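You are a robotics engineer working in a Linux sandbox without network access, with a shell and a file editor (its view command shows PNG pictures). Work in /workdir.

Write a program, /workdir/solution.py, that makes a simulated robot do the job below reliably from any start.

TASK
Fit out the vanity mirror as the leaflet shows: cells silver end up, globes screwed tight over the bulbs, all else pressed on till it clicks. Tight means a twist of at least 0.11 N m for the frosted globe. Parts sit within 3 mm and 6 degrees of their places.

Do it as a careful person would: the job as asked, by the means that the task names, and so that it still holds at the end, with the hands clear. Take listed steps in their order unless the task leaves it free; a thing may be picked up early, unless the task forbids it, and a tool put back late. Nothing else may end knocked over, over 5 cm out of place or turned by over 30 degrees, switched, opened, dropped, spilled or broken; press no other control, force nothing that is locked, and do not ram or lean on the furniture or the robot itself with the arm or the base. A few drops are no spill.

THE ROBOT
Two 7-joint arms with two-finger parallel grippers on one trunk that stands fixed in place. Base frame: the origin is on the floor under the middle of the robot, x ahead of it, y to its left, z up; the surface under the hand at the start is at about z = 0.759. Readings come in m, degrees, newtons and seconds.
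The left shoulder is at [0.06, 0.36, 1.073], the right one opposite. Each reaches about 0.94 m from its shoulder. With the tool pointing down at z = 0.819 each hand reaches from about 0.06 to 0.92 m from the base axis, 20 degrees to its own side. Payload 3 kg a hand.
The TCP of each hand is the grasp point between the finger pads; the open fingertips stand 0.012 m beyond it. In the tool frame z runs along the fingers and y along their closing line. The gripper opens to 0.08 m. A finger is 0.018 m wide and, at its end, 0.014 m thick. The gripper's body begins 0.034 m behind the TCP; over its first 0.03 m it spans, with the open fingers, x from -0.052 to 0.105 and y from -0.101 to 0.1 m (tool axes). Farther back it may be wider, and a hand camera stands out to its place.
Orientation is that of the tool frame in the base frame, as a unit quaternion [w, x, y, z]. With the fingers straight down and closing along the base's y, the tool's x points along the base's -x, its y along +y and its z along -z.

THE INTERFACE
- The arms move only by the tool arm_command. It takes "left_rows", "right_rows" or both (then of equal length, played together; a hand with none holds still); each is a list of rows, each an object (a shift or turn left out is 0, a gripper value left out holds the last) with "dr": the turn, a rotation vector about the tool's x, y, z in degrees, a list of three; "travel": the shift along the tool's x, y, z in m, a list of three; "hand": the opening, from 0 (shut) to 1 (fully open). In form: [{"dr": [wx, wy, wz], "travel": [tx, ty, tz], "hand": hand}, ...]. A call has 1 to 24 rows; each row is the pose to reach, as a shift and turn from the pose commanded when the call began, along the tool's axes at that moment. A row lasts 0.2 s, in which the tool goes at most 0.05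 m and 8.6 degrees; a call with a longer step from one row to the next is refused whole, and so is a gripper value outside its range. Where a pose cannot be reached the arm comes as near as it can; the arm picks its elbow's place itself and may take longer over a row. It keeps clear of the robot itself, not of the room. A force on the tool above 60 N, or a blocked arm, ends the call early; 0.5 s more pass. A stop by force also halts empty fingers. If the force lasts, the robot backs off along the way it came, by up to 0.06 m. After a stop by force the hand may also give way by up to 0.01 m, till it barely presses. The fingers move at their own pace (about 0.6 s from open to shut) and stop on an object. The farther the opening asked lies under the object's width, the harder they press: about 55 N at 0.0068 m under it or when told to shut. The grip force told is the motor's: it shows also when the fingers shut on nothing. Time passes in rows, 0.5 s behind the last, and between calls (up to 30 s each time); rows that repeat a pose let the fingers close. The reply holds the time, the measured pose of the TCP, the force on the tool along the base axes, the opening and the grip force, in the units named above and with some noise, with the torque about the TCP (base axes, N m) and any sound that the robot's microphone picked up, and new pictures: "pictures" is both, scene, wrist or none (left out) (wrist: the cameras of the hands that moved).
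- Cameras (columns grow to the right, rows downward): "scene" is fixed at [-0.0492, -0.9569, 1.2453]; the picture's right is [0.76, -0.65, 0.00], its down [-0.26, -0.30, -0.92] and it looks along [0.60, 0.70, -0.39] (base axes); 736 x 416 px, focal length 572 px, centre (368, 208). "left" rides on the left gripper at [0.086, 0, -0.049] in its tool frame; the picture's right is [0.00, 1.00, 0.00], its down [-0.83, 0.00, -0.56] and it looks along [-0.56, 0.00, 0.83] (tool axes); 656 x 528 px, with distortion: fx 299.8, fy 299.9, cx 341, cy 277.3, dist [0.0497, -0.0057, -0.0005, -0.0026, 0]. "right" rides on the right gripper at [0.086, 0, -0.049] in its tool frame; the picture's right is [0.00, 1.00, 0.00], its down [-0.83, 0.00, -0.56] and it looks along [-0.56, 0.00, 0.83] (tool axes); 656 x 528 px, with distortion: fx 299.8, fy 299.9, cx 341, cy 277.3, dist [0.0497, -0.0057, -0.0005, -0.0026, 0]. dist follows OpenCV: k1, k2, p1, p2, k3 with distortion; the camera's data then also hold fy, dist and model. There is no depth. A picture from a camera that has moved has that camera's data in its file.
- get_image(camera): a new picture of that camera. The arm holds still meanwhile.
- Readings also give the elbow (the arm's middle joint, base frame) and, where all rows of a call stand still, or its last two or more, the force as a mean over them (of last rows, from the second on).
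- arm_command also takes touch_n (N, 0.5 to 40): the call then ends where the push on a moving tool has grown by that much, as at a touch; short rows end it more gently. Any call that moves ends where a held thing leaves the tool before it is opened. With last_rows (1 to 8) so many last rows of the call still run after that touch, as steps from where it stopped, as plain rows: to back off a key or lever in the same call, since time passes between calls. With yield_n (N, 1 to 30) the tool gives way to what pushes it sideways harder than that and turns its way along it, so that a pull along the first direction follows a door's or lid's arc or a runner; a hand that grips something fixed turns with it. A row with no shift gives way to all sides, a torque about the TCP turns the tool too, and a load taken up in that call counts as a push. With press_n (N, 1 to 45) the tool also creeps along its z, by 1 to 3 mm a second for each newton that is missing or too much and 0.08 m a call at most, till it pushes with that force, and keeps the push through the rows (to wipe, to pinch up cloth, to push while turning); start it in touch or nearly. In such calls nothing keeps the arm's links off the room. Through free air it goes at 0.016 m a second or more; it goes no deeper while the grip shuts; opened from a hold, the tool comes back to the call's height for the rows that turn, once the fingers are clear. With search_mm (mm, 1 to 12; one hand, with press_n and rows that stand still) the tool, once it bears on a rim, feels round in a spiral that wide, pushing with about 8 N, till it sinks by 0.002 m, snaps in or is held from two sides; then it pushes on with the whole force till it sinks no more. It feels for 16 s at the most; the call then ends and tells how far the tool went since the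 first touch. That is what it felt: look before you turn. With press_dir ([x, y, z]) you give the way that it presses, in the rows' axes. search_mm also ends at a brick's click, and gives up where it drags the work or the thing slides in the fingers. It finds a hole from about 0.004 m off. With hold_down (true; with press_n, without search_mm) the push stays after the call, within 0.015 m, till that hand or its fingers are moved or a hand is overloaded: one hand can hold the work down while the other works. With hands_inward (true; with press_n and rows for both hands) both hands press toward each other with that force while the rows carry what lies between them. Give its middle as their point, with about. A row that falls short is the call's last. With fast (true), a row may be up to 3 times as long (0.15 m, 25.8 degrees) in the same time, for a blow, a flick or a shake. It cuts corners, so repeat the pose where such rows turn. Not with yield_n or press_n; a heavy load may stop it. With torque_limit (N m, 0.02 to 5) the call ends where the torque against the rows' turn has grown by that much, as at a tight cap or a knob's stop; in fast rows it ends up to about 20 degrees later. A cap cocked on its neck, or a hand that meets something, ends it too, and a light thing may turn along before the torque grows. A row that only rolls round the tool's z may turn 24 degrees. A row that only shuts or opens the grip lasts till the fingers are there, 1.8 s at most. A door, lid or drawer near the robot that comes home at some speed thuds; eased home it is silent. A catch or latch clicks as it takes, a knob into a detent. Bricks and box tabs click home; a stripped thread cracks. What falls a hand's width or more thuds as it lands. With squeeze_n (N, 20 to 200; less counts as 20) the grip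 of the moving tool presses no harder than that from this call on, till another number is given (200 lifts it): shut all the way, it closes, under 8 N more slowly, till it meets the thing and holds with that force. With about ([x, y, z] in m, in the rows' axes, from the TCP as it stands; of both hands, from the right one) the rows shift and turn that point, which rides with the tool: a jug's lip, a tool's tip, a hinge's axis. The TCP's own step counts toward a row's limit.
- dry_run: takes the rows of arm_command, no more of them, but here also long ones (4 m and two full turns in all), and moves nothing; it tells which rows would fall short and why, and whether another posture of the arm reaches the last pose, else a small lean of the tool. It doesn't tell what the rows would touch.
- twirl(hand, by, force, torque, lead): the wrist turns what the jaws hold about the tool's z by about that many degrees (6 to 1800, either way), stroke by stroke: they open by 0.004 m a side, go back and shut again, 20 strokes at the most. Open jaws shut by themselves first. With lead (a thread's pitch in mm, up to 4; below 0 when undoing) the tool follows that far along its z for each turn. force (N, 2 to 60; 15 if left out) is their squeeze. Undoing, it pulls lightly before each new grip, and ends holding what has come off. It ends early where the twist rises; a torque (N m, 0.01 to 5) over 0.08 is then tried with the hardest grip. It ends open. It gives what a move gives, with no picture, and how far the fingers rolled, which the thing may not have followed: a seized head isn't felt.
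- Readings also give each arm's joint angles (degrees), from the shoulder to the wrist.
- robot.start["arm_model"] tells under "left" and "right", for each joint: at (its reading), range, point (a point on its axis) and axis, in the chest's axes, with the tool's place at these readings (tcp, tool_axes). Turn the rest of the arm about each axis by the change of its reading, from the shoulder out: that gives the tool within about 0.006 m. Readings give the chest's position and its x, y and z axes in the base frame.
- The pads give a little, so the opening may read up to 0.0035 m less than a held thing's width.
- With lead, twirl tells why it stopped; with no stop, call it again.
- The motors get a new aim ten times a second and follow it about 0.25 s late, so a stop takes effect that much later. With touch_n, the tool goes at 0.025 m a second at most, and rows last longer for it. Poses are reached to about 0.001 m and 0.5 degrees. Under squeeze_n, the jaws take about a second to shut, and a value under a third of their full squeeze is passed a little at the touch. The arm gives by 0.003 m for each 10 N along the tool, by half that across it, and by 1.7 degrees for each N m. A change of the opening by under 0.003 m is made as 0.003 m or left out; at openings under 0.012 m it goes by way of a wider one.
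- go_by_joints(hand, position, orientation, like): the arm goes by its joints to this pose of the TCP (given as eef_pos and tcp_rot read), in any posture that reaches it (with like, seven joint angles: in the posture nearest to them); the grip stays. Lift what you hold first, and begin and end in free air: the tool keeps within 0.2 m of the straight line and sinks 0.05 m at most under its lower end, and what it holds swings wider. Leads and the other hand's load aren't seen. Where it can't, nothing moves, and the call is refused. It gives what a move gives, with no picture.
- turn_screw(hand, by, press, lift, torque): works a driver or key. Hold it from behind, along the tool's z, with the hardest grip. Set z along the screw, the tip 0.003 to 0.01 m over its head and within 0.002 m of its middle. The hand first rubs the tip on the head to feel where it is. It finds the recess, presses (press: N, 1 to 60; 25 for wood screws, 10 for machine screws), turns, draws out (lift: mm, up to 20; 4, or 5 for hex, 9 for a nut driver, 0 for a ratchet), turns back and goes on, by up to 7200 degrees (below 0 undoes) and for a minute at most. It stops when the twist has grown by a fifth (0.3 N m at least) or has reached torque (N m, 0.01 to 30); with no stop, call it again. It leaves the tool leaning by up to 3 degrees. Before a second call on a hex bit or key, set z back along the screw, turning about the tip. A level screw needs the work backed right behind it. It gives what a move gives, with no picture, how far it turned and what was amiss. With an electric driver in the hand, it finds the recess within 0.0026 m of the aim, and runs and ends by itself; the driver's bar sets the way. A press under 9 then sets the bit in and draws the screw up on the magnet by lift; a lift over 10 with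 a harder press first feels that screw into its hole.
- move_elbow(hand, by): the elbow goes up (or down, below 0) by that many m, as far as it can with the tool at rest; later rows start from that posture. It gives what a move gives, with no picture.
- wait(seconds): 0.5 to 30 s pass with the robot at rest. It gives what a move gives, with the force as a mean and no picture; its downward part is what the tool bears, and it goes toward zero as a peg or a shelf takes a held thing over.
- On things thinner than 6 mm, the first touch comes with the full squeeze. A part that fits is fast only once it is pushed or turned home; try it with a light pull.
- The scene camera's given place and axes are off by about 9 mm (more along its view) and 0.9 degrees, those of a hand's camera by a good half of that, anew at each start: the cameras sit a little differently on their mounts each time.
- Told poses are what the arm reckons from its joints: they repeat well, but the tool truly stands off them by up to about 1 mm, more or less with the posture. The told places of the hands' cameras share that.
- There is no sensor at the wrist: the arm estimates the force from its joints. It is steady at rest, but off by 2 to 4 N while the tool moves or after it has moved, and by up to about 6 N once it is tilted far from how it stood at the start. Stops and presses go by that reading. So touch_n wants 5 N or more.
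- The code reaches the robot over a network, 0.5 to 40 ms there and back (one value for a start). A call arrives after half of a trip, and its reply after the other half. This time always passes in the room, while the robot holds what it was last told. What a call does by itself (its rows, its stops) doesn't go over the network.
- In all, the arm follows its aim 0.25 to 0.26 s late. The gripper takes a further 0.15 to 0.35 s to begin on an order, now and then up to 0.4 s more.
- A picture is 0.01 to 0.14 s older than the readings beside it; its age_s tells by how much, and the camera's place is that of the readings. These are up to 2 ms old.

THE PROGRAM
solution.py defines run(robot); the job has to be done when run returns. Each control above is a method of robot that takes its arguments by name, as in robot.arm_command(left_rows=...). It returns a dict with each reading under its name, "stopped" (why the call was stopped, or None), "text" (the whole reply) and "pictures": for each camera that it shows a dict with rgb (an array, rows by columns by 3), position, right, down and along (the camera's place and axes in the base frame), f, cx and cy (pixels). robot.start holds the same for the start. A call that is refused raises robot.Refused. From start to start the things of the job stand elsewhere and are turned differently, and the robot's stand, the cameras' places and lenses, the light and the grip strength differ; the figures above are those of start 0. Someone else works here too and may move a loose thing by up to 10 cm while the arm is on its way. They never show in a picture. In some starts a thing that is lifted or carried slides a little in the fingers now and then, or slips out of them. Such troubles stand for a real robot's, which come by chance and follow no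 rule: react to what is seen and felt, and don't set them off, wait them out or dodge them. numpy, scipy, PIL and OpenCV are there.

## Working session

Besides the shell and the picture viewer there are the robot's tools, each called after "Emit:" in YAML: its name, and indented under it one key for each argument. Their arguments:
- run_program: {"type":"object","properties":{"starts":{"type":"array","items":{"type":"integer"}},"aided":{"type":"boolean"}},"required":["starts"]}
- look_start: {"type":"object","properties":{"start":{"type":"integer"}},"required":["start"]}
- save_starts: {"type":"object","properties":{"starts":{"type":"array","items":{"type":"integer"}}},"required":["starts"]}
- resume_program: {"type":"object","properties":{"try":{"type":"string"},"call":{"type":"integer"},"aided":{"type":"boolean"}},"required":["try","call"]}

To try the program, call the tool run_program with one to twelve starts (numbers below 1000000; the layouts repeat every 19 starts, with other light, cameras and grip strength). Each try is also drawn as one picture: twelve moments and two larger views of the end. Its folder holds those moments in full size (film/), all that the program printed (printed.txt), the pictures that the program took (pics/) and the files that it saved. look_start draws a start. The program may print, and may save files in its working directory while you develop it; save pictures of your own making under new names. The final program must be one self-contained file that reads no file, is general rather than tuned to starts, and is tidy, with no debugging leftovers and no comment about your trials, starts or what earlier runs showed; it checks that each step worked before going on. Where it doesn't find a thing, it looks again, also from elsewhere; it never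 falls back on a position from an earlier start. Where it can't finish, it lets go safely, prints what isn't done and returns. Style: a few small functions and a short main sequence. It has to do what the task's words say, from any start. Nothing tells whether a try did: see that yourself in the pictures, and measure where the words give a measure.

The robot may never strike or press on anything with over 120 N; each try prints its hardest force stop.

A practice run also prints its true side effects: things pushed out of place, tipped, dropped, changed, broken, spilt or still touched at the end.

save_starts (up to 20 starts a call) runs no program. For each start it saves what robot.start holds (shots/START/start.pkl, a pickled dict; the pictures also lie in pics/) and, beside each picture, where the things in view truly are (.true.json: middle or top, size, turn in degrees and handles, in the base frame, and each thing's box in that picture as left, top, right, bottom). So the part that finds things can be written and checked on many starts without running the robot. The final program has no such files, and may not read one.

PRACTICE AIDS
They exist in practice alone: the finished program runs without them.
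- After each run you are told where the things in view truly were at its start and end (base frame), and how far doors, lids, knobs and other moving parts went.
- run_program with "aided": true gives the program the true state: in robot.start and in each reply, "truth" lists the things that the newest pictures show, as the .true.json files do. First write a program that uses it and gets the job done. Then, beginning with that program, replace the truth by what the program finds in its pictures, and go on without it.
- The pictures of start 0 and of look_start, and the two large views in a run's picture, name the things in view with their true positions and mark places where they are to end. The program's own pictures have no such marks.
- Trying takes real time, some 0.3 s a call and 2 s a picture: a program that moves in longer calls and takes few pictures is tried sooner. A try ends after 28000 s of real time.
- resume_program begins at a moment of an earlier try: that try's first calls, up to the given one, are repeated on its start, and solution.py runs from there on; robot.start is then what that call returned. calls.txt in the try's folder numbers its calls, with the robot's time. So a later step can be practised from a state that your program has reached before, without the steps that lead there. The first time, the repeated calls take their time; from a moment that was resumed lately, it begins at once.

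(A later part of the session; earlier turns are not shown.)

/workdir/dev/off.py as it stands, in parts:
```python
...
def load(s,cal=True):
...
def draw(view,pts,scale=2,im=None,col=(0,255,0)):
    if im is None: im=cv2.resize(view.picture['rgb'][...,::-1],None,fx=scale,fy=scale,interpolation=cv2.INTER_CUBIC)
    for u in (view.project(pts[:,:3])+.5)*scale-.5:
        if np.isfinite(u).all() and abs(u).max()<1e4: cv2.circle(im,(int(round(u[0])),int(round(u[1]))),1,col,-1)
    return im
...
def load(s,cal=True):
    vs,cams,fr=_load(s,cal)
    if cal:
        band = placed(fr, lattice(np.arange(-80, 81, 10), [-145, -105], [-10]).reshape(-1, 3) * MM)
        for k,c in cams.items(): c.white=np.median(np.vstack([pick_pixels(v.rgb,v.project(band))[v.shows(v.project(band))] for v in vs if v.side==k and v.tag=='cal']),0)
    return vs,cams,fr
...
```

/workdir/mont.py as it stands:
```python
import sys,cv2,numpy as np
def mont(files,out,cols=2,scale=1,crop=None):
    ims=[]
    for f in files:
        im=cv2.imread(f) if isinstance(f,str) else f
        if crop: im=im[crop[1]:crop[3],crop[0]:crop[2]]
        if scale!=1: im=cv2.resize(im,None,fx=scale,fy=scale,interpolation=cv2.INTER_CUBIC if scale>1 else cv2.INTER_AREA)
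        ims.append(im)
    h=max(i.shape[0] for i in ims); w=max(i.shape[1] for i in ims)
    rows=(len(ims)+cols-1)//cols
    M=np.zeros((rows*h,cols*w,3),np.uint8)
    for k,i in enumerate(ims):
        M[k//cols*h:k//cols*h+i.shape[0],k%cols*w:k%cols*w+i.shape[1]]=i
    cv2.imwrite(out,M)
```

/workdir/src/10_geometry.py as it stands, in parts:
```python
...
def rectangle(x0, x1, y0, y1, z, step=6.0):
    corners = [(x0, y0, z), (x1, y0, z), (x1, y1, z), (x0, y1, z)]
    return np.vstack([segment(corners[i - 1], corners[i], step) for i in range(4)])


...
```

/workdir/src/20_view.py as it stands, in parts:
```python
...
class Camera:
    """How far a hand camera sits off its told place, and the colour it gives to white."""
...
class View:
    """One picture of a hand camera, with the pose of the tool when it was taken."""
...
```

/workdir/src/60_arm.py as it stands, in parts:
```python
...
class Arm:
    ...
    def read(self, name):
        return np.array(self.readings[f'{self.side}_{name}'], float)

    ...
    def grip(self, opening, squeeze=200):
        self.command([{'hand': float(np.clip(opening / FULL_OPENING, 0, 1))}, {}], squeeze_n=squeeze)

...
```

```bash
cd /workdir && cat src/70_grasps.py src/80_handling.py src/90_job.py; cat dev/x1.py
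```

```text
# ---------------------------------------------------------------- grasps
# A grasp is a row of nine numbers: a pose, the width gripped (mm), the spare opening (mm) and a cost.

TIP, PAD = 12.3, 8.8
ENOUGH_ROOM = 0.8
SPARES = ((12, 0.0), (7, 0.2), (4, 0.4), (2.5, 0.6))


def tip_drop(tilt):
    """How far the fingertips' lowest corner lies under the TCP."""
    return (TIP * np.cos(np.radians(tilt)) + PAD * np.abs(np.sin(np.radians(tilt)))) * MM


def grasp_rows(sites, yaws, tilts, lifts, width):
    """Every mix of the choices; all but the yaws come with their costs. A site is where the tips come down to."""
    return np.array([[*site + (tip_drop(tilt) + lift * MM) * UP, yaw, tilt, 0, width, spare, a + abs(tilt) / 25 + b + c]
                     for (site, a), yaw, tilt, (lift, b), (spare, c)
                     in itertools.product(sites, yaws, tilts, lifts, SPARES)])


def standing_grasps(part, tilts=(0,)):
    kind, sites, lifts = part.kind, [(part.at(part.kind.hold), 0)], ((0, 0), (3.5, 0.7))
    if not kind.length:
        return grasp_rows(sites, np.arange(0, 360, 10), tilts, lifts, 2 * kind.radius)
    yaws = heading(part.axes[:, 0]) + np.array([0, 180])
    return np.vstack([grasp_rows(sites, yaws, tilts, lifts, 2 * kind.radius),
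                      grasp_rows([(sites[0][0], 1)], yaws + 90, tilts, lifts, kind.length)])


def giving_grasps(part):
    """Grasps across a lying part near its foot, which leave its top free for the other hand."""
    sites = [(part.at(along) - part.kind.radius * MM * UP, abs(along - 5) / 4) for along in (3.5, 5, 6.5)]
    return grasp_rows(sites, [heading(part.axes[:, 2])], [0], ((1.5, 0), (3, 0.8)), 2 * part.kind.radius)


def moving_grasps(part):
    """All grasps by which a part can be carried to another spot; a lying one may be taken askew or by its ends."""
    tilts, rows = (-15, 0, 15, 30), []
    if part.upright:
        return standing_grasps(part, tilts)
    for askew in range(-75, 91, 15):
        yaw, column = heading(part.axes[:, 2]) + askew, abs(askew) // 15
        x, y, _ = ((part.skin - part.centre) @ turned(yaw) / MM).T
        lifts = ((1.5, 0), (3, 0.5), (4.5, 1.5), (6.5, 5 if column < 4 else 3))
        for share in (-1, -0.5, 0, 0.5, 1):
            shift = share * (12, 9, 7, 1.5, 3, 4.5, 6)[column]
            between = y[np.abs(x - shift) < PAD + 1]
            site = part.centre + turned(yaw) @ [shift, (between.min() + between.max()) / 2, -part.kind.radius] * MM
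            cost = (0, 1, 2.5, 3.5, 2.5, 1.5, 1)[column] + share ** 2
            rows.append(grasp_rows([(site, cost)], [yaw, yaw + 180], tilts, lifts, np.ptp(between)))
    return np.vstack(rows)


def outside(*overhangs):
    """The distance to a box from how far a point lies beyond each of its sides; below zero inside."""
    return np.sqrt(sum(np.maximum(each, 0) ** 2 for each in overhangs)) + np.minimum(np.maximum.reduce(overhangs), 0)


def room(arm, grasps, obstacles):
    """How many millimetres the hand has to spare as it comes along its axis and shuts."""
    reach = np.linalg.norm((obstacles - grasps[:, :3].mean(0))[:, :2], axis=1) - np.ptp(grasps[:, :2], axis=0).max()
    rise = obstacles[:, 2] - grasps[:, 2].min()
    near, high = obstacles[(reach < 0.07) & (rise > -0.025)], obstacles[(reach < 0.14 + rise) & (rise > -0.003)]
    rooms = []
    for batch in np.array_split(grasps, len(grasps) // 100 + 1):
        tcp, axes, half, spare = batch[:, None, :3], attitude(batch[:, 3:6]), batch[:, 6:7] / 2, batch[:, 7:8] / 2
        x, y, z = np.moveaxis((near - tcp) @ axes / MM, 2, 0)
        back = np.clip((TIP - z) / 34, 0, 1)
        fingers = outside(np.abs(x) - 9 - 2 * back, np.abs(y) - half - spare - 14 - 12.5 * back, 2 * (z - TIP + 0.6))
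        x, y, z = np.moveaxis((high - tcp) @ axes / MM, 2, 0)
        body = np.minimum(outside(np.abs(x) - 32, np.abs(y) - 101, z + 34),
                          outside(np.abs(x - 26.5) - 78.5, np.abs(y) - 30, z + 34))
        wrist = np.linalg.norm(high - arm.wrist(batch[:, :6])[:, None], axis=2) / MM - 100
        gaps = np.hstack([fingers, (body - 2) / 1.5, wrist / 5, spare])
        rooms.append(gaps.min(1))
    return np.concatenate(rooms)


def backed(poses, distance):
    """The poses drawn back along the tool's axis."""
    shift = attitude(poses[..., 3:6])[..., 2] * np.asarray(distance)[..., None]
    return np.concatenate([poses[..., :3] - shift, poses[..., 3:6]], -1)


def raised(poses, height):
    """The poses drawn back along the tool's axis up to a height."""
    return backed(poses, np.maximum(height - poses[..., 2], 0) / -attitude(poses[..., 3:6])[..., 2, 2])


def ranked(arm, grasps, table, without=()):
    """Those grasps that the arm reaches and has room for, best first; the last number is now their worth."""
    grasps = grasps[arm.reaches(grasps[:, :6]) & arm.reaches(raised(grasps, table.top + LEVEL))]
    if not len(grasps):
        return grasps
    rooms = room(arm, grasps, table.obstacles(without))
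    worth = 2 * np.minimum(rooms, 2) + np.minimum(rooms, 6) / 4 - grasps[:, 8] - (arm.wrist_turn(grasps) / 150) ** 2
    order = np.argsort(-worth)
    return np.c_[grasps[:, :8], worth][order][rooms[order] > ENOUGH_ROOM]


# ---------------------------------------------------------------- handling

@dataclass
class Hold:
    """A held part in the tool's axes, and the grasp that it was taken with, measured from the floor under it."""
    part: Part
    grasp: np.ndarray
    width: float


def travel(arm, table, pose):
    """Draws the hand up along its axis and takes it to the same height over the pose."""
    start, end = raised(arm.pose, table.top + LEVEL), raised(pose, table.top + LEVEL)
    arm.move(start, arm.drawn_in(table.off_leaflet(start)), arm.drawn_in(table.off_leaflet(end)), end)


def park(arm, table):
    if np.linalg.norm(arm.tcp - arm.rest[:3]) > 0.02:
        travel(arm, table, arm.rest)


def in_hand(arm, part):
    return Part(part.kind, (part.centre - arm.tcp) @ arm.axes, arm.axes.T @ part.axes)


def carried(arm):
    part = arm.hold.part
    return Part(part.kind, arm.tcp + arm.axes @ part.centre, arm.axes @ part.axes)


def shut_on(arm, part, grasp, floor, squeeze):
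    """Shuts the fingers, which centre the part and turn it square to them."""
    arm.grip(0, squeeze)
    width, least = arm.opening / MM, min(grasp[6], 2 * part.kind.radius) - 5.5
    if not least < width < grasp[6] + 2.5:
        arm.grip((grasp[6] + grasp[7]) * MM)
        raise Trouble(f'the fingers did not shut on the {part.kind.name}')
    held = in_hand(arm, part)
    axis = held.axes[:, 0 if part.kind.length else 2]
    square = np.round(axis * [0, 1, 0]) if abs(axis[1]) > 0.7 else axis * [1, 0, 1]
    held.centre[1], held.axes = 0.0, Rotation.align_vectors(square, axis)[0].as_matrix() @ held.axes
    arm.hold = Hold(held, np.r_[0, 0, arm.tcp[2] - floor, grasp[3:]], width)


def check_hold(arm):
    if arm.opening / MM < arm.hold.width - 4 and arm.opening < 8 * MM:
        name, arm.hold = arm.hold.part.kind.name, None
        raise Trouble(f'the {name} slipped out of the fingers')


def pick(arm, table, part, grasp, squeeze=200):
    """Takes a part, unless a closer look shows that it lies otherwise; tells whether it did."""
    park(arm.partner, table)
    arm.grip((grasp[6] + grasp[7]) * MM)
    travel(arm, table, grasp[:6])
    views = [arm.look()]
    arm.move(backed(grasp, 0.04))
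    views.append(arm.look())
    seen = table.find_again(part, views)
    if seen is None or seen.merit < 0.35:
        raise Trouble(f'the {part.kind.name} is not where it was seen')
    axis = 0 if part.kind.length else 2
    shift, turn = seen.centre - part.centre, (heading(seen.axes[:, axis]) - heading(part.axes[:, axis]) + 180) % 360 - 180
    turn = (turn + 90) % 180 - 90 if part.kind.length else turn * (not part.upright)
    if DEBUG: print('  pick', arm.side, part.kind.name, 'shift', shift / MM, 'turn %.1f merit %.2f' % (turn, seen.merit), 'grasp', grasp[3:])
    table.loose[table.loose.index(part)] = seen
    if np.linalg.norm(shift) > 3 * MM or abs(turn) > 10 or seen.upright != part.upright:
        return False
    pose = np.r_[seen.centre + turned(turn) @ (grasp[:3] - part.centre), grasp[3] + turn, grasp[4:6]]
    arm.move(backed(pose, 0.035), within=0.4 * MM)
    short = arm.feel(pose)
    if DEBUG: print('   short %.1f' % (short / MM), arm.read('contact_force'))
    if short > 3 * MM:
        raise Trouble(f'the hand met something on its way to the {part.kind.name}')
    shut_on(arm, seen, grasp, table.floor(seen.centre), squeeze)
    table.loose.remove(seen)
    arm.move(arm.pose + np.r_[0.014 * UP, 0, 0, 0])
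    check_hold(arm)
    return True


def let_go(arm, table):
    """Opens the fingers and draws the hand up."""
    arm.grip((arm.hold.grasp[6] + arm.hold.grasp[7]) * MM)
    arm.hold = None
    arm.move(raised(arm.pose, table.top + LEVEL))


def ready_grasps(part):
    """The grasps from which a part can go on to its place."""
    return standing_grasps(part) if part.upright else giving_grasps(part)


def free_spots(table, radius):
    """Spots on the trays' floors and on the frame's glass, with how many millimetres are free round a part there."""
    spots = [placed(tray, lattice(np.arange(-70, 71, 7), np.arange(-105, 106, 7), [0]).reshape(-1, 3) * MM)
             for tray in table.trays]
    spots = np.vstack([*spots, placed(table.frame, lattice(np.arange(-30, 31, 10), [-50, -35, -20], [0]).reshape(-1, 3) * MM)])
    spots[:, 2], obstacles = table.floor(spots), table.obstacles()
    free = [np.linalg.norm((obstacles[obstacles[:, 2] > spot[2] + 4 * MM] - spot)[:, :2], axis=1).min() for spot in spots]
    return spots, np.array(free) / MM - radius


def plan_put_down(arm, table, taker, keep_off=None):
    """The pose in which to set the held part down, so that the taker has a good grasp on it there."""
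    part, grasp = arm.hold.part, arm.hold.grasp
    spots, free = free_spots(table, np.linalg.norm((carried(arm).skin - carried(arm).centre)[:, :2], axis=1).max() / MM)
    worth = np.minimum(free, 20) - 12 * (spots[:, 2] > table.top + 0.01) - 10 * np.linalg.norm(spots - arm.tcp, axis=1)
    usable = (free > 4) & taker.within_stretch(np.c_[spots + 0.1 * UP, 0 * spots])
    if keep_off is not None:
        usable &= np.linalg.norm(spots - keep_off, axis=1) > 0.09
    plans = []
    while usable.any() and len(plans) < 30:
        spot = spots[usable][worth[usable].argmax()]
        merit, usable = worth[usable].max(), usable & (np.linalg.norm(spots - spot, axis=1) > 0.015)
        angles = np.array([[yaw, grasp[4], 0] for yaw in range(0, 360, 20)])
        tcps = spot + grasp[2] * UP - attitude(angles) @ part.centre * [1, 1, 0]
        rows = np.c_[tcps, angles, np.tile([grasp[6], max(grasp[7], 8), 0], (len(angles), 1))]
        for row in ranked(arm, rows, table)[:18 if part.kind.lies else 3]:
            there = Part(part.kind, row[:3] + attitude(row[3:6]) @ part.centre, attitude(row[3:6]) @ part.axes)
            after = ranked(taker, ready_grasps(there), table)[:1, 8]
            plans += [(row[8] + value + merit / 5, row, there) for value in after]
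    if not plans:
        raise Trouble(f'there is no free spot for the {part.kind.name}')
    return max(plans, key=lambda plan: plan[0])[1:]


def put_down(arm, table, row, there):
    """Sets the held part down."""
    over = row[:6] + np.r_[0.014 * UP, 0, 0, 0]
    travel(arm, table, over)
    arm.move(over)
    check_hold(arm)
    arm.feel(row[:6])
    arm.hold.grasp[7] = row[7]
    table.loose.append(there)
    let_go(arm, table)


def hand_over(giver, table):
    """One hand holds a part up aslant by its foot, and the other takes it along its axis."""
    taker, kind = giver.partner, giver.hold.part.kind
    middle = table.spot(-30, -190)[:3] + 0.14 * UP
    travel(giver, table, np.r_[np.clip(middle, [0.48, -0.06, 0], [0.6, 0.08, 2]), 90, -45, 0])
    check_hold(giver)
    part, views = carried(giver), []
    grasp = np.r_[part.at(kind.hold + TIP), -90, -45, 0, 2 * kind.radius, 12, 0]
    taker.grip(0.03)
    for turn in (40, -40, 0):
        axes = attitude(grasp[3:6]) @ turned(turn)
        pose = np.r_[backed(grasp, 0.05)[:3], angles_of(axes)]
        taker.move(*[backed(grasp, 0.15)][len(views):], pose)
        views.append(taker.look())
    part = refine(part, views, [3, 3, 3, 3, 3, 0], (10, 7, 4, 3, 2, 2), part.axes)
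    if DEBUG: print('  hand over', (part.centre - carried(giver).centre) @ taker.axes / MM, part.axes[:, 2] @ taker.axes, part.merit)
    if part.merit < 0.35:
        raise Trouble(f'the {kind.name} does not show in the other hand')
    lean = Rotation.align_vectors(-part.axes[:, 2], taker.axes[:, 2])[0].as_matrix()
    grasp[:6] = np.r_[part.at(kind.hold + TIP), angles_of(lean @ taker.axes)]
    taker.move(backed(grasp, 0.02), within=0.3 * MM)
    if taker.feel(grasp[:6]) > 2 * MM:
        raise Trouble('the hands met')
    shut_on(taker, part, np.r_[grasp[:4], 0, 0, grasp[6:]], taker.tcp[2] - (kind.hold + TIP) * MM, 200)
    giver.grip(0.03)
    giver.hold = None
    giver.move(backed(giver.pose, 0.06))
    park(giver, table)
    check_hold(taker)


# ---------------------------------------------------------------- the job
# A station of a camera is a spot (mm, by the frame), the distance to it and the tool's attitude.

CALIBRATION = {
    'left': [((0, -30, 0), 0.26, (0, 25, 0)), ((0, -30, 0), 0.22, (-75, 10, 0)), ((0, -30, 0), 0.20, (0, -5, 0)),
             ((0, -30, 0), 0.22, (70, 10, 0)), ((0, -60, 0), 0.24, (0, 20, 20))],
    'right': [((0, -90, 0), 0.25, (80, 5, 0)), ((0, -110, 0), 0.23, (130, 10, 0)), ((0, -100, 0), 0.25, (180, 20, 0)),
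              ((0, -110, 0), 0.22, (30, 5, 0))]}
SURVEY = {
    'left': [((40, 170, -33), 0.28, (0, 15, 0)), ((40, 360, -33), 0.28, (0, 15, 0)), ((50, 350, -33), 0.28, (180, 22, 0)),
             ((50, 170, -33), 0.28, (180, 22, 0)), ((50, -20, -33), 0.28, (180, 22, 0))],
    'right': [((40, -220, -33), 0.28, (0, 15, 0)), ((40, -340, -33), 0.29, (0, 15, 0)),
              ((50, -340, -33), 0.29, (180, 22, 0)), ((50, -210, -33), 0.28, (180, 22, 0))]}


def sight_frame(arm):
    """Looks over the table, from one side after another, until the frame shows."""
    for x, y in ((0.52, 0.2), (0.45, 0.05), (0.6, 0.35), (0.62, 0.05), (0.45, 0.35)):
        arm.move(np.array([x, y, 1.08, 0, 20, 0]))
        pose, share = find_frame(arm.look(), np.array([x + 0.08, y, 0.793, 0]), 0.18, 24)
        if share > 0.5:
            return pose[:4]
    raise Trouble('the frame does not show')


def get_bearings(arms):
    """Calibrates both cameras on the frame, and maps the table."""
    arms[1].cross(arms[1].rest, OVER_ALL)
    frame, views = sight_frame(arms[0]), []
    for arm in arms:
        pictures = arm.tour(frame, CALIBRATION[arm.side][:2])
        arm.grip(FULL_OPENING / 2)
        pose, share = calibrate(pictures + arm.tour(frame, CALIBRATION[arm.side][2:]), frame)
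        if DEBUG: print('calibrated', arm.side, pose * 1000, share, arm.camera.offset * 1000)
        frame = pose if arm is arms[0] else frame
        arm.grip(FULL_OPENING)
        views += arm.tour(frame, SURVEY[arm.side])
        arm.cross(arm.rest, OVER_ALL)
    table = Table(frame)
    table.find_surroundings(views)
    table.find_parts(views)
    return table


def make_arms(robot):
    readings = dict(robot.start)
    left, right = Arm(robot, 'left', readings), Arm(robot, 'right', readings)
    left.partner, right.partner = right, left
    return left, right


import pickle
DEBUG=True
np.set_printoptions(precision=1,suppress=True,linewidth=200)
def dump(arms,table,name='state.pkl'):
    pk=lambda L:[(c.kind.name,c.centre,c.axes,c.merit) for c in L]
    pickle.dump(dict(frame=table.frame,trays=table.trays,leaflet=table.leaflet,clutter=pk(table.clutter),loose=pk(table.loose),cams=[(a.camera.offset,a.camera.white) for a in arms]),open(name,'wb'))
def run(robot):
    arms=L,R=make_arms(robot); table=get_bearings(arms); dump(arms,table)
    print([(p.kind.name[:3],round(float(p.merit),2),(local(table.frame,p.centre)[:2]*1e3).round().tolist()) for p in table.loose])
    print('END OF SETUP', robot.start['t'], L.readings['t'])
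    SH=[]
    # gripper pictures
    R.move(np.array([.42,-.12,1.12,0,0,0]))
    L.move(np.array([.42,.16,1.12,-90,-40,0]))
    for yaw in (0,90,180):
        R.move(np.array([.42,-.12,1.12,yaw,0,0])); v=L.look(); SH.append(dict(v.picture,p=v.tcp,R=v.axes,w=v.opening,other=(R.tcp,R.axes)))
    pickle.dump(SH,open('grip.pkl','wb'))
    L.move(L.rest); R.move(R.rest)
    # touch heights
    L.grip(0); tray=table.trays[0]
    for name,pt in (('floor',[-62,40,5]),('rim',[-89,40,10.5]),('ring',[-62,80,13.5]),('table',[0,160,0])):
        p=np.r_[placed(tray,np.array(pt)*MM)+TIP*MM*UP,tray[3],0,0]; travel(L,table,p); L.move(backed(p,0.006),within=.3*MM); L.move(backed(p,0.003),within=.3*MM); F0=L.read('contact_force'); out=[]
        for k in range(8):
            L.command([{'travel':[0,0,0.001]},{'travel':[0,0,0.001]}]); out.append('%.2f/%.1f'%((L.tcp[2]-table.top)/MM-TIP,(L.read('contact_force')-F0)[2]))
            if (L.read('contact_force')-F0)[2]>9: break
        print(name,out)
    p=np.r_[placed(tray,np.array([0,160,-5])*MM)+TIP*MM*UP,tray[3],0,0]; L.move(backed(p,.02)); print(repr(L.follow(p,step=.0015,touch_n=7)),L.read('contact_force'))
    park(L,table)
```

View /workdir/start0/pics/000_scene.png

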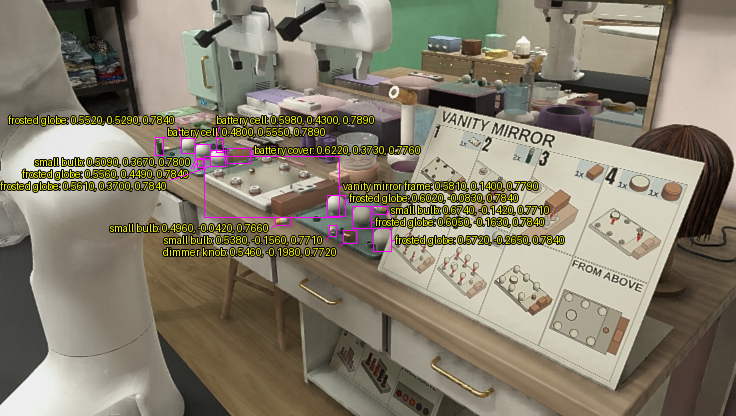

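```bash
cd /workdir && cat dev/off.py && cat dev/base1.py && ls runs | tail -5 && ls runs/015_start0 && tail -8 runs/015_start0/calls.txt | cut -c1-220
```

```text
DEBUG=True
import glob,pickle,sys,time,os
sys.path.insert(0,'/workdir')
exec(''.join(open(f).read() for f in sorted(glob.glob('/workdir/src/*.py'))))
from mont import mont
np.set_printoptions(precision=2,suppress=True,linewidth=200)
SETS={int(f.split('start')[1].split('/')[0]):f for f in sorted(glob.glob('/workdir/runs/01[1-4]_start*/shots.pkl'))}
def load(s,cal=True):
    sh=pickle.load(open(SETS[s],'rb')); cams={'left':Camera(),'right':Camera()}
    vs=[View(cams[p['side']],p,p['p'],p['R'],p['w']) for p in sh]
    for v in vs: v.tag,v.side,v.truth=v.picture['tag'],v.picture['side'],v.picture['truth'] or []
    fr=None
    if cal:
        c=pickle.load(open('/workdir/dev/cal/%d.pkl'%s,'rb')); fr=c['frame']
        for k in cams: cams[k].offset=c[k]
    return vs,cams,fr
def truth(vs):
    T={}
    for v in vs:
        for t in v.truth:
            k=[k for k in T if k[0]==t['name'] and np.linalg.norm(np.array(k[1])-t['centre'])<0.006]
            if not k: T[(t['name'],tuple(t['centre']))]=t
    return list(T.values())
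def draw(view,pts,scale=2,im=None,col=(0,255,0)):
    if im is None: im=cv2.resize(view.picture['rgb'][...,::-1],None,fx=scale,fy=scale,interpolation=cv2.INTER_CUBIC)
    for u in (view.project(pts[:,:3])+.5)*scale-.5:
        if np.isfinite(u).all() and abs(u).max()<1e4: cv2.circle(im,(int(round(u[0])),int(round(u[1]))),1,col,-1)
    return im
def crop(view,pt,half,size=240,pts=None):
    u=view.project(np.array(pt)); h=half/np.linalg.norm(pt-view.eye)*330; k=size/2/h
    M=np.array([[k,0,size/2-k*u[0]],[0,k,size/2-k*u[1]]]); im=cv2.warpAffine(view.picture['rgb'][...,::-1],M,(size,size),flags=cv2.INTER_CUBIC)
    if pts is not None:
        for q in view.project(pts[:,:3])*k+M[:,2]:
            if np.isfinite(q).all(): cv2.circle(im,(int(round(q[0])),int(round(q[1]))),1,(255,0,255),-1)
    return im
NAMES={'cell':CELL,'cover':COVER,'magni':MIRROR,'knob':KNOB,'bulb':BULB,'globe':GLOBE}
def kind_of(t):
    k=[k for n,k in NAMES.items() if n in t['name']]; return k[0] if k else None
_load=load
def load(s,cal=True):
    vs,cams,fr=_load(s,cal)
    if cal:
        band = placed(fr, lattice(np.arange(-80, 81, 10), [-145, -105], [-10]).reshape(-1, 3) * MM)
        for k,c in cams.items(): c.white=np.median(np.vstack([pick_pixels(v.rgb,v.project(band))[v.shows(v.project(band))] for v in vs if v.side==k and v.tag=='cal']),0)
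    return vs,cams,fr
def ray(v,uv):
    p=v.picture; K=np.array([[p['f'],0,p['cx']],[0,p['fy'],p['cy']],[0,0,1]])
    n=cv2.undistortPoints(np.array(uv,float).reshape(-1,1,2),K,np.array(p['dist'])).ravel()
    return v.told@Rotation.from_rotvec(v.camera.offset[3:]).as_matrix()@np.r_[n,1]
def onz(v,uv,z):
    d=ray(v,uv); return v.eye+d*(z-v.eye[2])/d[2]
def table(s):
    f,tr,lf,cl,lo=pickle.load(open('/workdir/dev/cal/t%d.pkl'%s,'rb')); K={k.name:k for k in KINDS+[JAR,POT]}
    tb=Table(f); tb.trays,tb.leaflet=tr,lf; tb.clutter=[Part(K[n],c,a) for n,c,a in cl]; tb.loose=[Part(K[n],c,a) for n,c,a in lo]; return tb
from scipy.optimize import least_squares
def campose(pic, m):
    A = np.stack([pic['right'], pic['down'], pic['along']], 1)
    u,_,vt=np.linalg.svd(A); A=u@vt
    return pic['position'] + A @ m[:3], A @ Rot.from_rotvec(m[3:6]).as_matrix()
def proj(pic, m, X):
    c, A = campose(pic, m); Y = (X - c) @ A
    x, y = Y[...,0]/Y[...,2], Y[...,1]/Y[...,2]; k1,k2,p1,p2,k3 = pic['dist']; r2 = x*x+y*y
    g = 1+k1*r2+k2*r2*r2
    return np.stack([pic['cx']+pic['f']*(x*g+2*p1*x*y+p2*(r2+2*x*x)), pic['cy']+pic['fy']*(y*g+p1*(r2+2*y*y)+2*p2*x*y)], -1)
def ray(pic, m, uv):
    c, A = campose(pic, m)
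    K=np.array([[pic['f'],0,pic['cx']],[0,pic['fy'],pic['cy']],[0,0,1]])
    n=cv2.undistortPoints(np.array(uv,float).reshape(-1,1,2),K,pic['dist']).reshape(-1,2)
    return c, np.c_[n,np.ones(len(n))]@A.T
def onz(pic,m,uv,z):
    c,d=ray(pic,m,uv); return c+d*((z-c[2])/d[:,2:3])
def circle(c,r,n=32):
    a=np.arange(n)*2*np.pi/n; e=np.stack([np.cos(a),np.sin(a),0*a],1)
    return np.array(c)+r*e, np.stack([-np.sin(a),np.cos(a),0*a],1)
def line(a,b,n=10):
    a,b=np.array(a,float),np.array(b,float); t=((np.arange(n)+.5)/n)[:,None]
    return a+(b-a)*t, np.tile((b-a)/np.linalg.norm(b-a),(n,1))
def edges(pic,m,P,T,rad):
    if 'img' not in pic: pic['img']=cv2.GaussianBlur(pic['rgb'].astype(np.float32),(0,0),0.6)
    uv=proj(pic,m,P); t=proj(pic,m,P+1e-4*T)-uv; t/=np.linalg.norm(t,axis=1,keepdims=True); n=np.stack([t[:,1],-t[:,0]],1)
    s=np.arange(-rad-1,rad+1.01,0.25); xy=(uv[:,None]+n[:,None]*s[None,:,None]).astype(np.float32)
    v=cv2.remap(pic['img'],xy[...,0],xy[...,1],cv2.INTER_CUBIC)
    g=np.linalg.norm(v[:,4:]-v[:,:-4],axis=2); s=s[2:-2]
    k=np.argmax(g*np.exp(-0.5*(s/rad)**2),1); i=np.arange(len(k)); 
    for _ in range(4):
        k=np.clip(k,1,len(s)-2); k=k+np.argmax(np.stack([g[i,k-1],g[i,k],g[i,k+1]],1),1)-1
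    ok=(k>0)&(k<len(s)-1); k=np.clip(k,1,len(s)-2)
    a,b,c=g[i,k-1],g[i,k],g[i,k+1]; d=s[k]+0.25*np.clip(0.5*(a-c)/(a-2*b+c-1e-9),-1,1)
    ok&=(b>10)&(uv[:,0]>8)&(uv[:,0]<648)&(uv[:,1]>8)&(uv[:,1]<385)
    return uv+n*d[:,None],n,ok

M={'left':np.array([-0.4152,-3.5011,10.5112,2.2255,11.8559,6.9631])/1000,'right':np.array([-3.7484,1.2236,4.9323,1.581,3.6143,0.9709])/1000}
def fmodel():
    parts=[]
    for i in (-1,1):
        for j in (-1,0,1):
            c=np.array([i*69,j*78,0.]); parts+=[circle(c,10),circle(c+[0,0,-1.5],4.3,16),circle(c+[0,0,-10.3],14.7)]
        parts+=[line([i*89,-98,-11],[i*89,104,-11],20),line([i*79.8,-192.1,0.8],[i*79.8,-155.1,0.8])]
    for y in (-98,104): parts+=[line([-89,y,-11],[89,y,-11],20)]
    for y in (-192.1,-155.1): parts+=[line([-80,y,0.8],[80,y,0.8],20)]
    return np.vstack([p[0] for p in parts])/1000,np.vstack([p[1] for p in parts])
FX=np.array([0.57967,0.18102,0.79217,0.0555])
def track(pic):
    P0,T0=fmodel(); m=M[pic['side']]; x=FX.copy()
    def mod(x): R=rot('z',np.degrees(x[3])); return P0@R.T+x[:3],T0@R.T
    for rad in (8,5,3,2):
        q,n,ok=edges(pic,m,*mod(x),rad)
        x=least_squares(lambda x:((proj(pic,m,mod(x)[0][ok])-q[ok])*n[ok]).sum(1),x,loss='cauchy',f_scale=rad/5,x_scale=1e-3).x
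    del pic['img']; FX[:]=x; print('frame',x*1000)
def W(x,y,z): return FX[:3]+rot('z',np.degrees(FX[3]))@np.array([x,y,z])/1000
def extra(r): return [l for l in r['text'].split('\n') if not l.startswith(('left','right','chest','t:'))]
def fine(a,p,R=None):
    a.go(p,R); a.cmd([{}]); a.go(p,R)
def show(a,t=''): print(t,'z %.1f'%((a.p[2]-FX[2])*1000),'xy',(a.p-FX[:3])@rot('z',np.degrees(FX[3]))[:,:2]*1000,'F',a.F,'T',a.r[a.side+'_wrist_torque'],'w',a.w,a.r[a.side+'_finger_force'],'t',a.r['t'],extra(a.r))
def descend(a,dist,step=0.002,lim=30):
    F0=a.F
    for k in range(int(dist/step)):
        a.cmd([{'travel':[0,0,step]}]*2); show(a)
        if (a.F-F0)[2]>lim or a.r['stopped'] or 'heard' in a.r['text']: break
def pick(a,p,R,w,sq=200):
    a.go(np.array([p[0],p[1],0.88]),R,hand=w/0.08); fine(a,np.array(p)+[0,0,0.03],R); a.go(p,R,step=0.02)
    a.grip(0,squeeze_n=sq); show(a,'gripped'); a.go(np.array([p[0],p[1],0.88]),R); a.look('held')
def tr(a,name): print([(t['centre'],t['yaw'],t['tilt']) for t in a.r['truth'] if name in t['name']])

def press(a, top=55, step=0.001):
    F0=a.F.copy()
    for k in range(40):
        d=a.F-F0; side=np.array([d[0],d[1],0])*0.00012
        t=a.R.T@(side+[0,0,-step]); a.cmd([{'travel':t.tolist()}]); show(a,'p')
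        if 'heard' in a.r['text'] or a.r['stopped'] or (a.F-F0)[2]>top: break
def track2(pic):
    P0,T0=fmodel(); m=M[pic['side']]; g=cv2.GaussianBlur(pic['rgb'].astype(np.float32),(0,0),1.2)
    gx,gy=cv2.Sobel(g,-1,1,0)/8,cv2.Sobel(g,-1,0,1)/8; best=[]
    for dx in np.arange(-12,13,1.5):
      for dy in np.arange(-12,13,1.5):
        for da in np.arange(-3,3.1,1):
            x=FX+[dx/1000,dy/1000,0,np.radians(da)]; R=rot('z',np.degrees(x[3])); P=P0@R.T+x[:3]
            uv=proj(pic,m,P); t=proj(pic,m,P+1e-4*T0@R.T)-uv; t/=np.linalg.norm(t,axis=1,keepdims=True); u=np.round(uv).astype(int); ok=(u[:,0]>0)&(u[:,0]<656)&(u[:,1]>0)&(u[:,1]<385); u=u[ok]; t=t[ok]
            best.append((np.minimum(np.linalg.norm(gx[u[:,1],u[:,0]]*t[:,1:]-gy[u[:,1],u[:,0]]*t[:,:1],axis=1),20).mean(),list(x)))
    FX[:]=max(best)[1]; track(pic)
013_start36
013_start37
014_start0
014_start1
015_start0
calls.txt
film
film.png
grip.pkl
pics
printed.txt
solution.py
state.pkl
113 184.5 s arm_command
114 185.4 s arm_command
115 186.3 s arm_command
116 187.3 s arm_command
117 188.2 s arm_command
118 191.5 s arm_command
119 194.8 s arm_command
120 195.8 s arm_command
```

```bash
cd /workdir && cat > dev/u13.py <<'E'
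exec(open('/workdir/dev/off.py').read())
st=pickle.load(open('runs/015_start0/state.pkl','rb')); cam=Camera(*st['cams'][0])
ims=[]
for p in pickle.load(open('runs/015_start0/grip.pkl','rb')):
    v=View(cam,p,p['p'],p['R'],p['w']); tcp,ax=p['other']
    pts=np.vstack([rectangle(-32,32,-101,101,-34,4),rectangle(-52,105,-30,30,-34,4)])[:,:3]@ax.T+tcp
    im=draw(v,pts,1); ims.append(im[20:420,60:620])
cv2.imwrite('v/a.png',np.hstack(ims))
E
python dev/u13.py && echo ok
```

```text
ok
```

View /workdir/v/a.png

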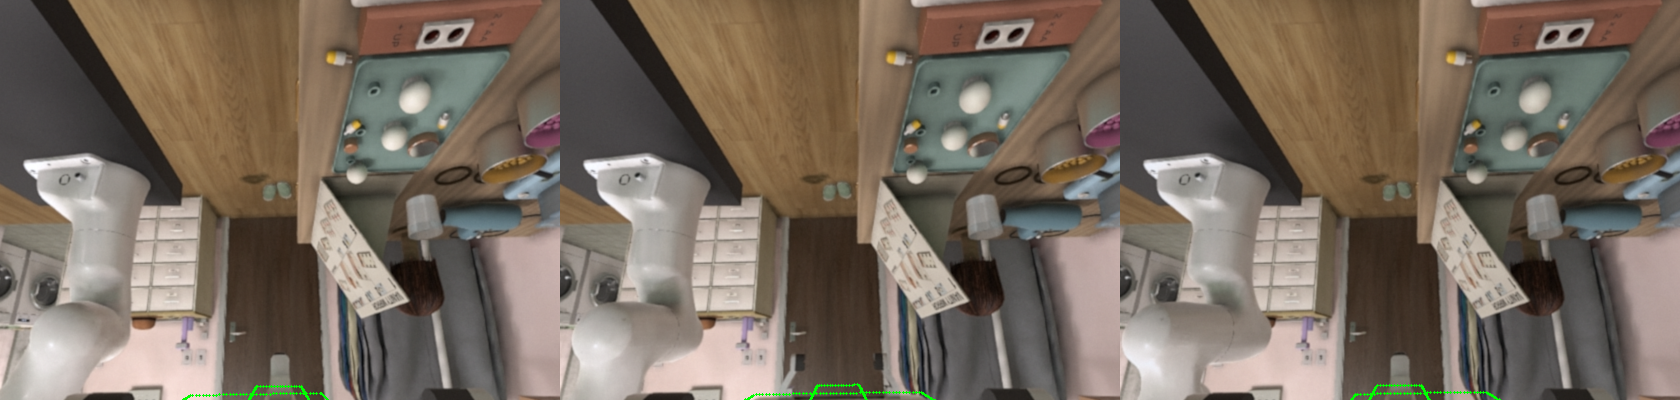

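```bash
cd /workdir && sed -i 's/im=draw(v,pts,1); ims.append(im\[20:420,60:620\])/im=draw(v,pts,2); ims.append(im[700:1056,380:980])/' dev/u13.py && python dev/u13.py && echo ok
```

```text
ok
```

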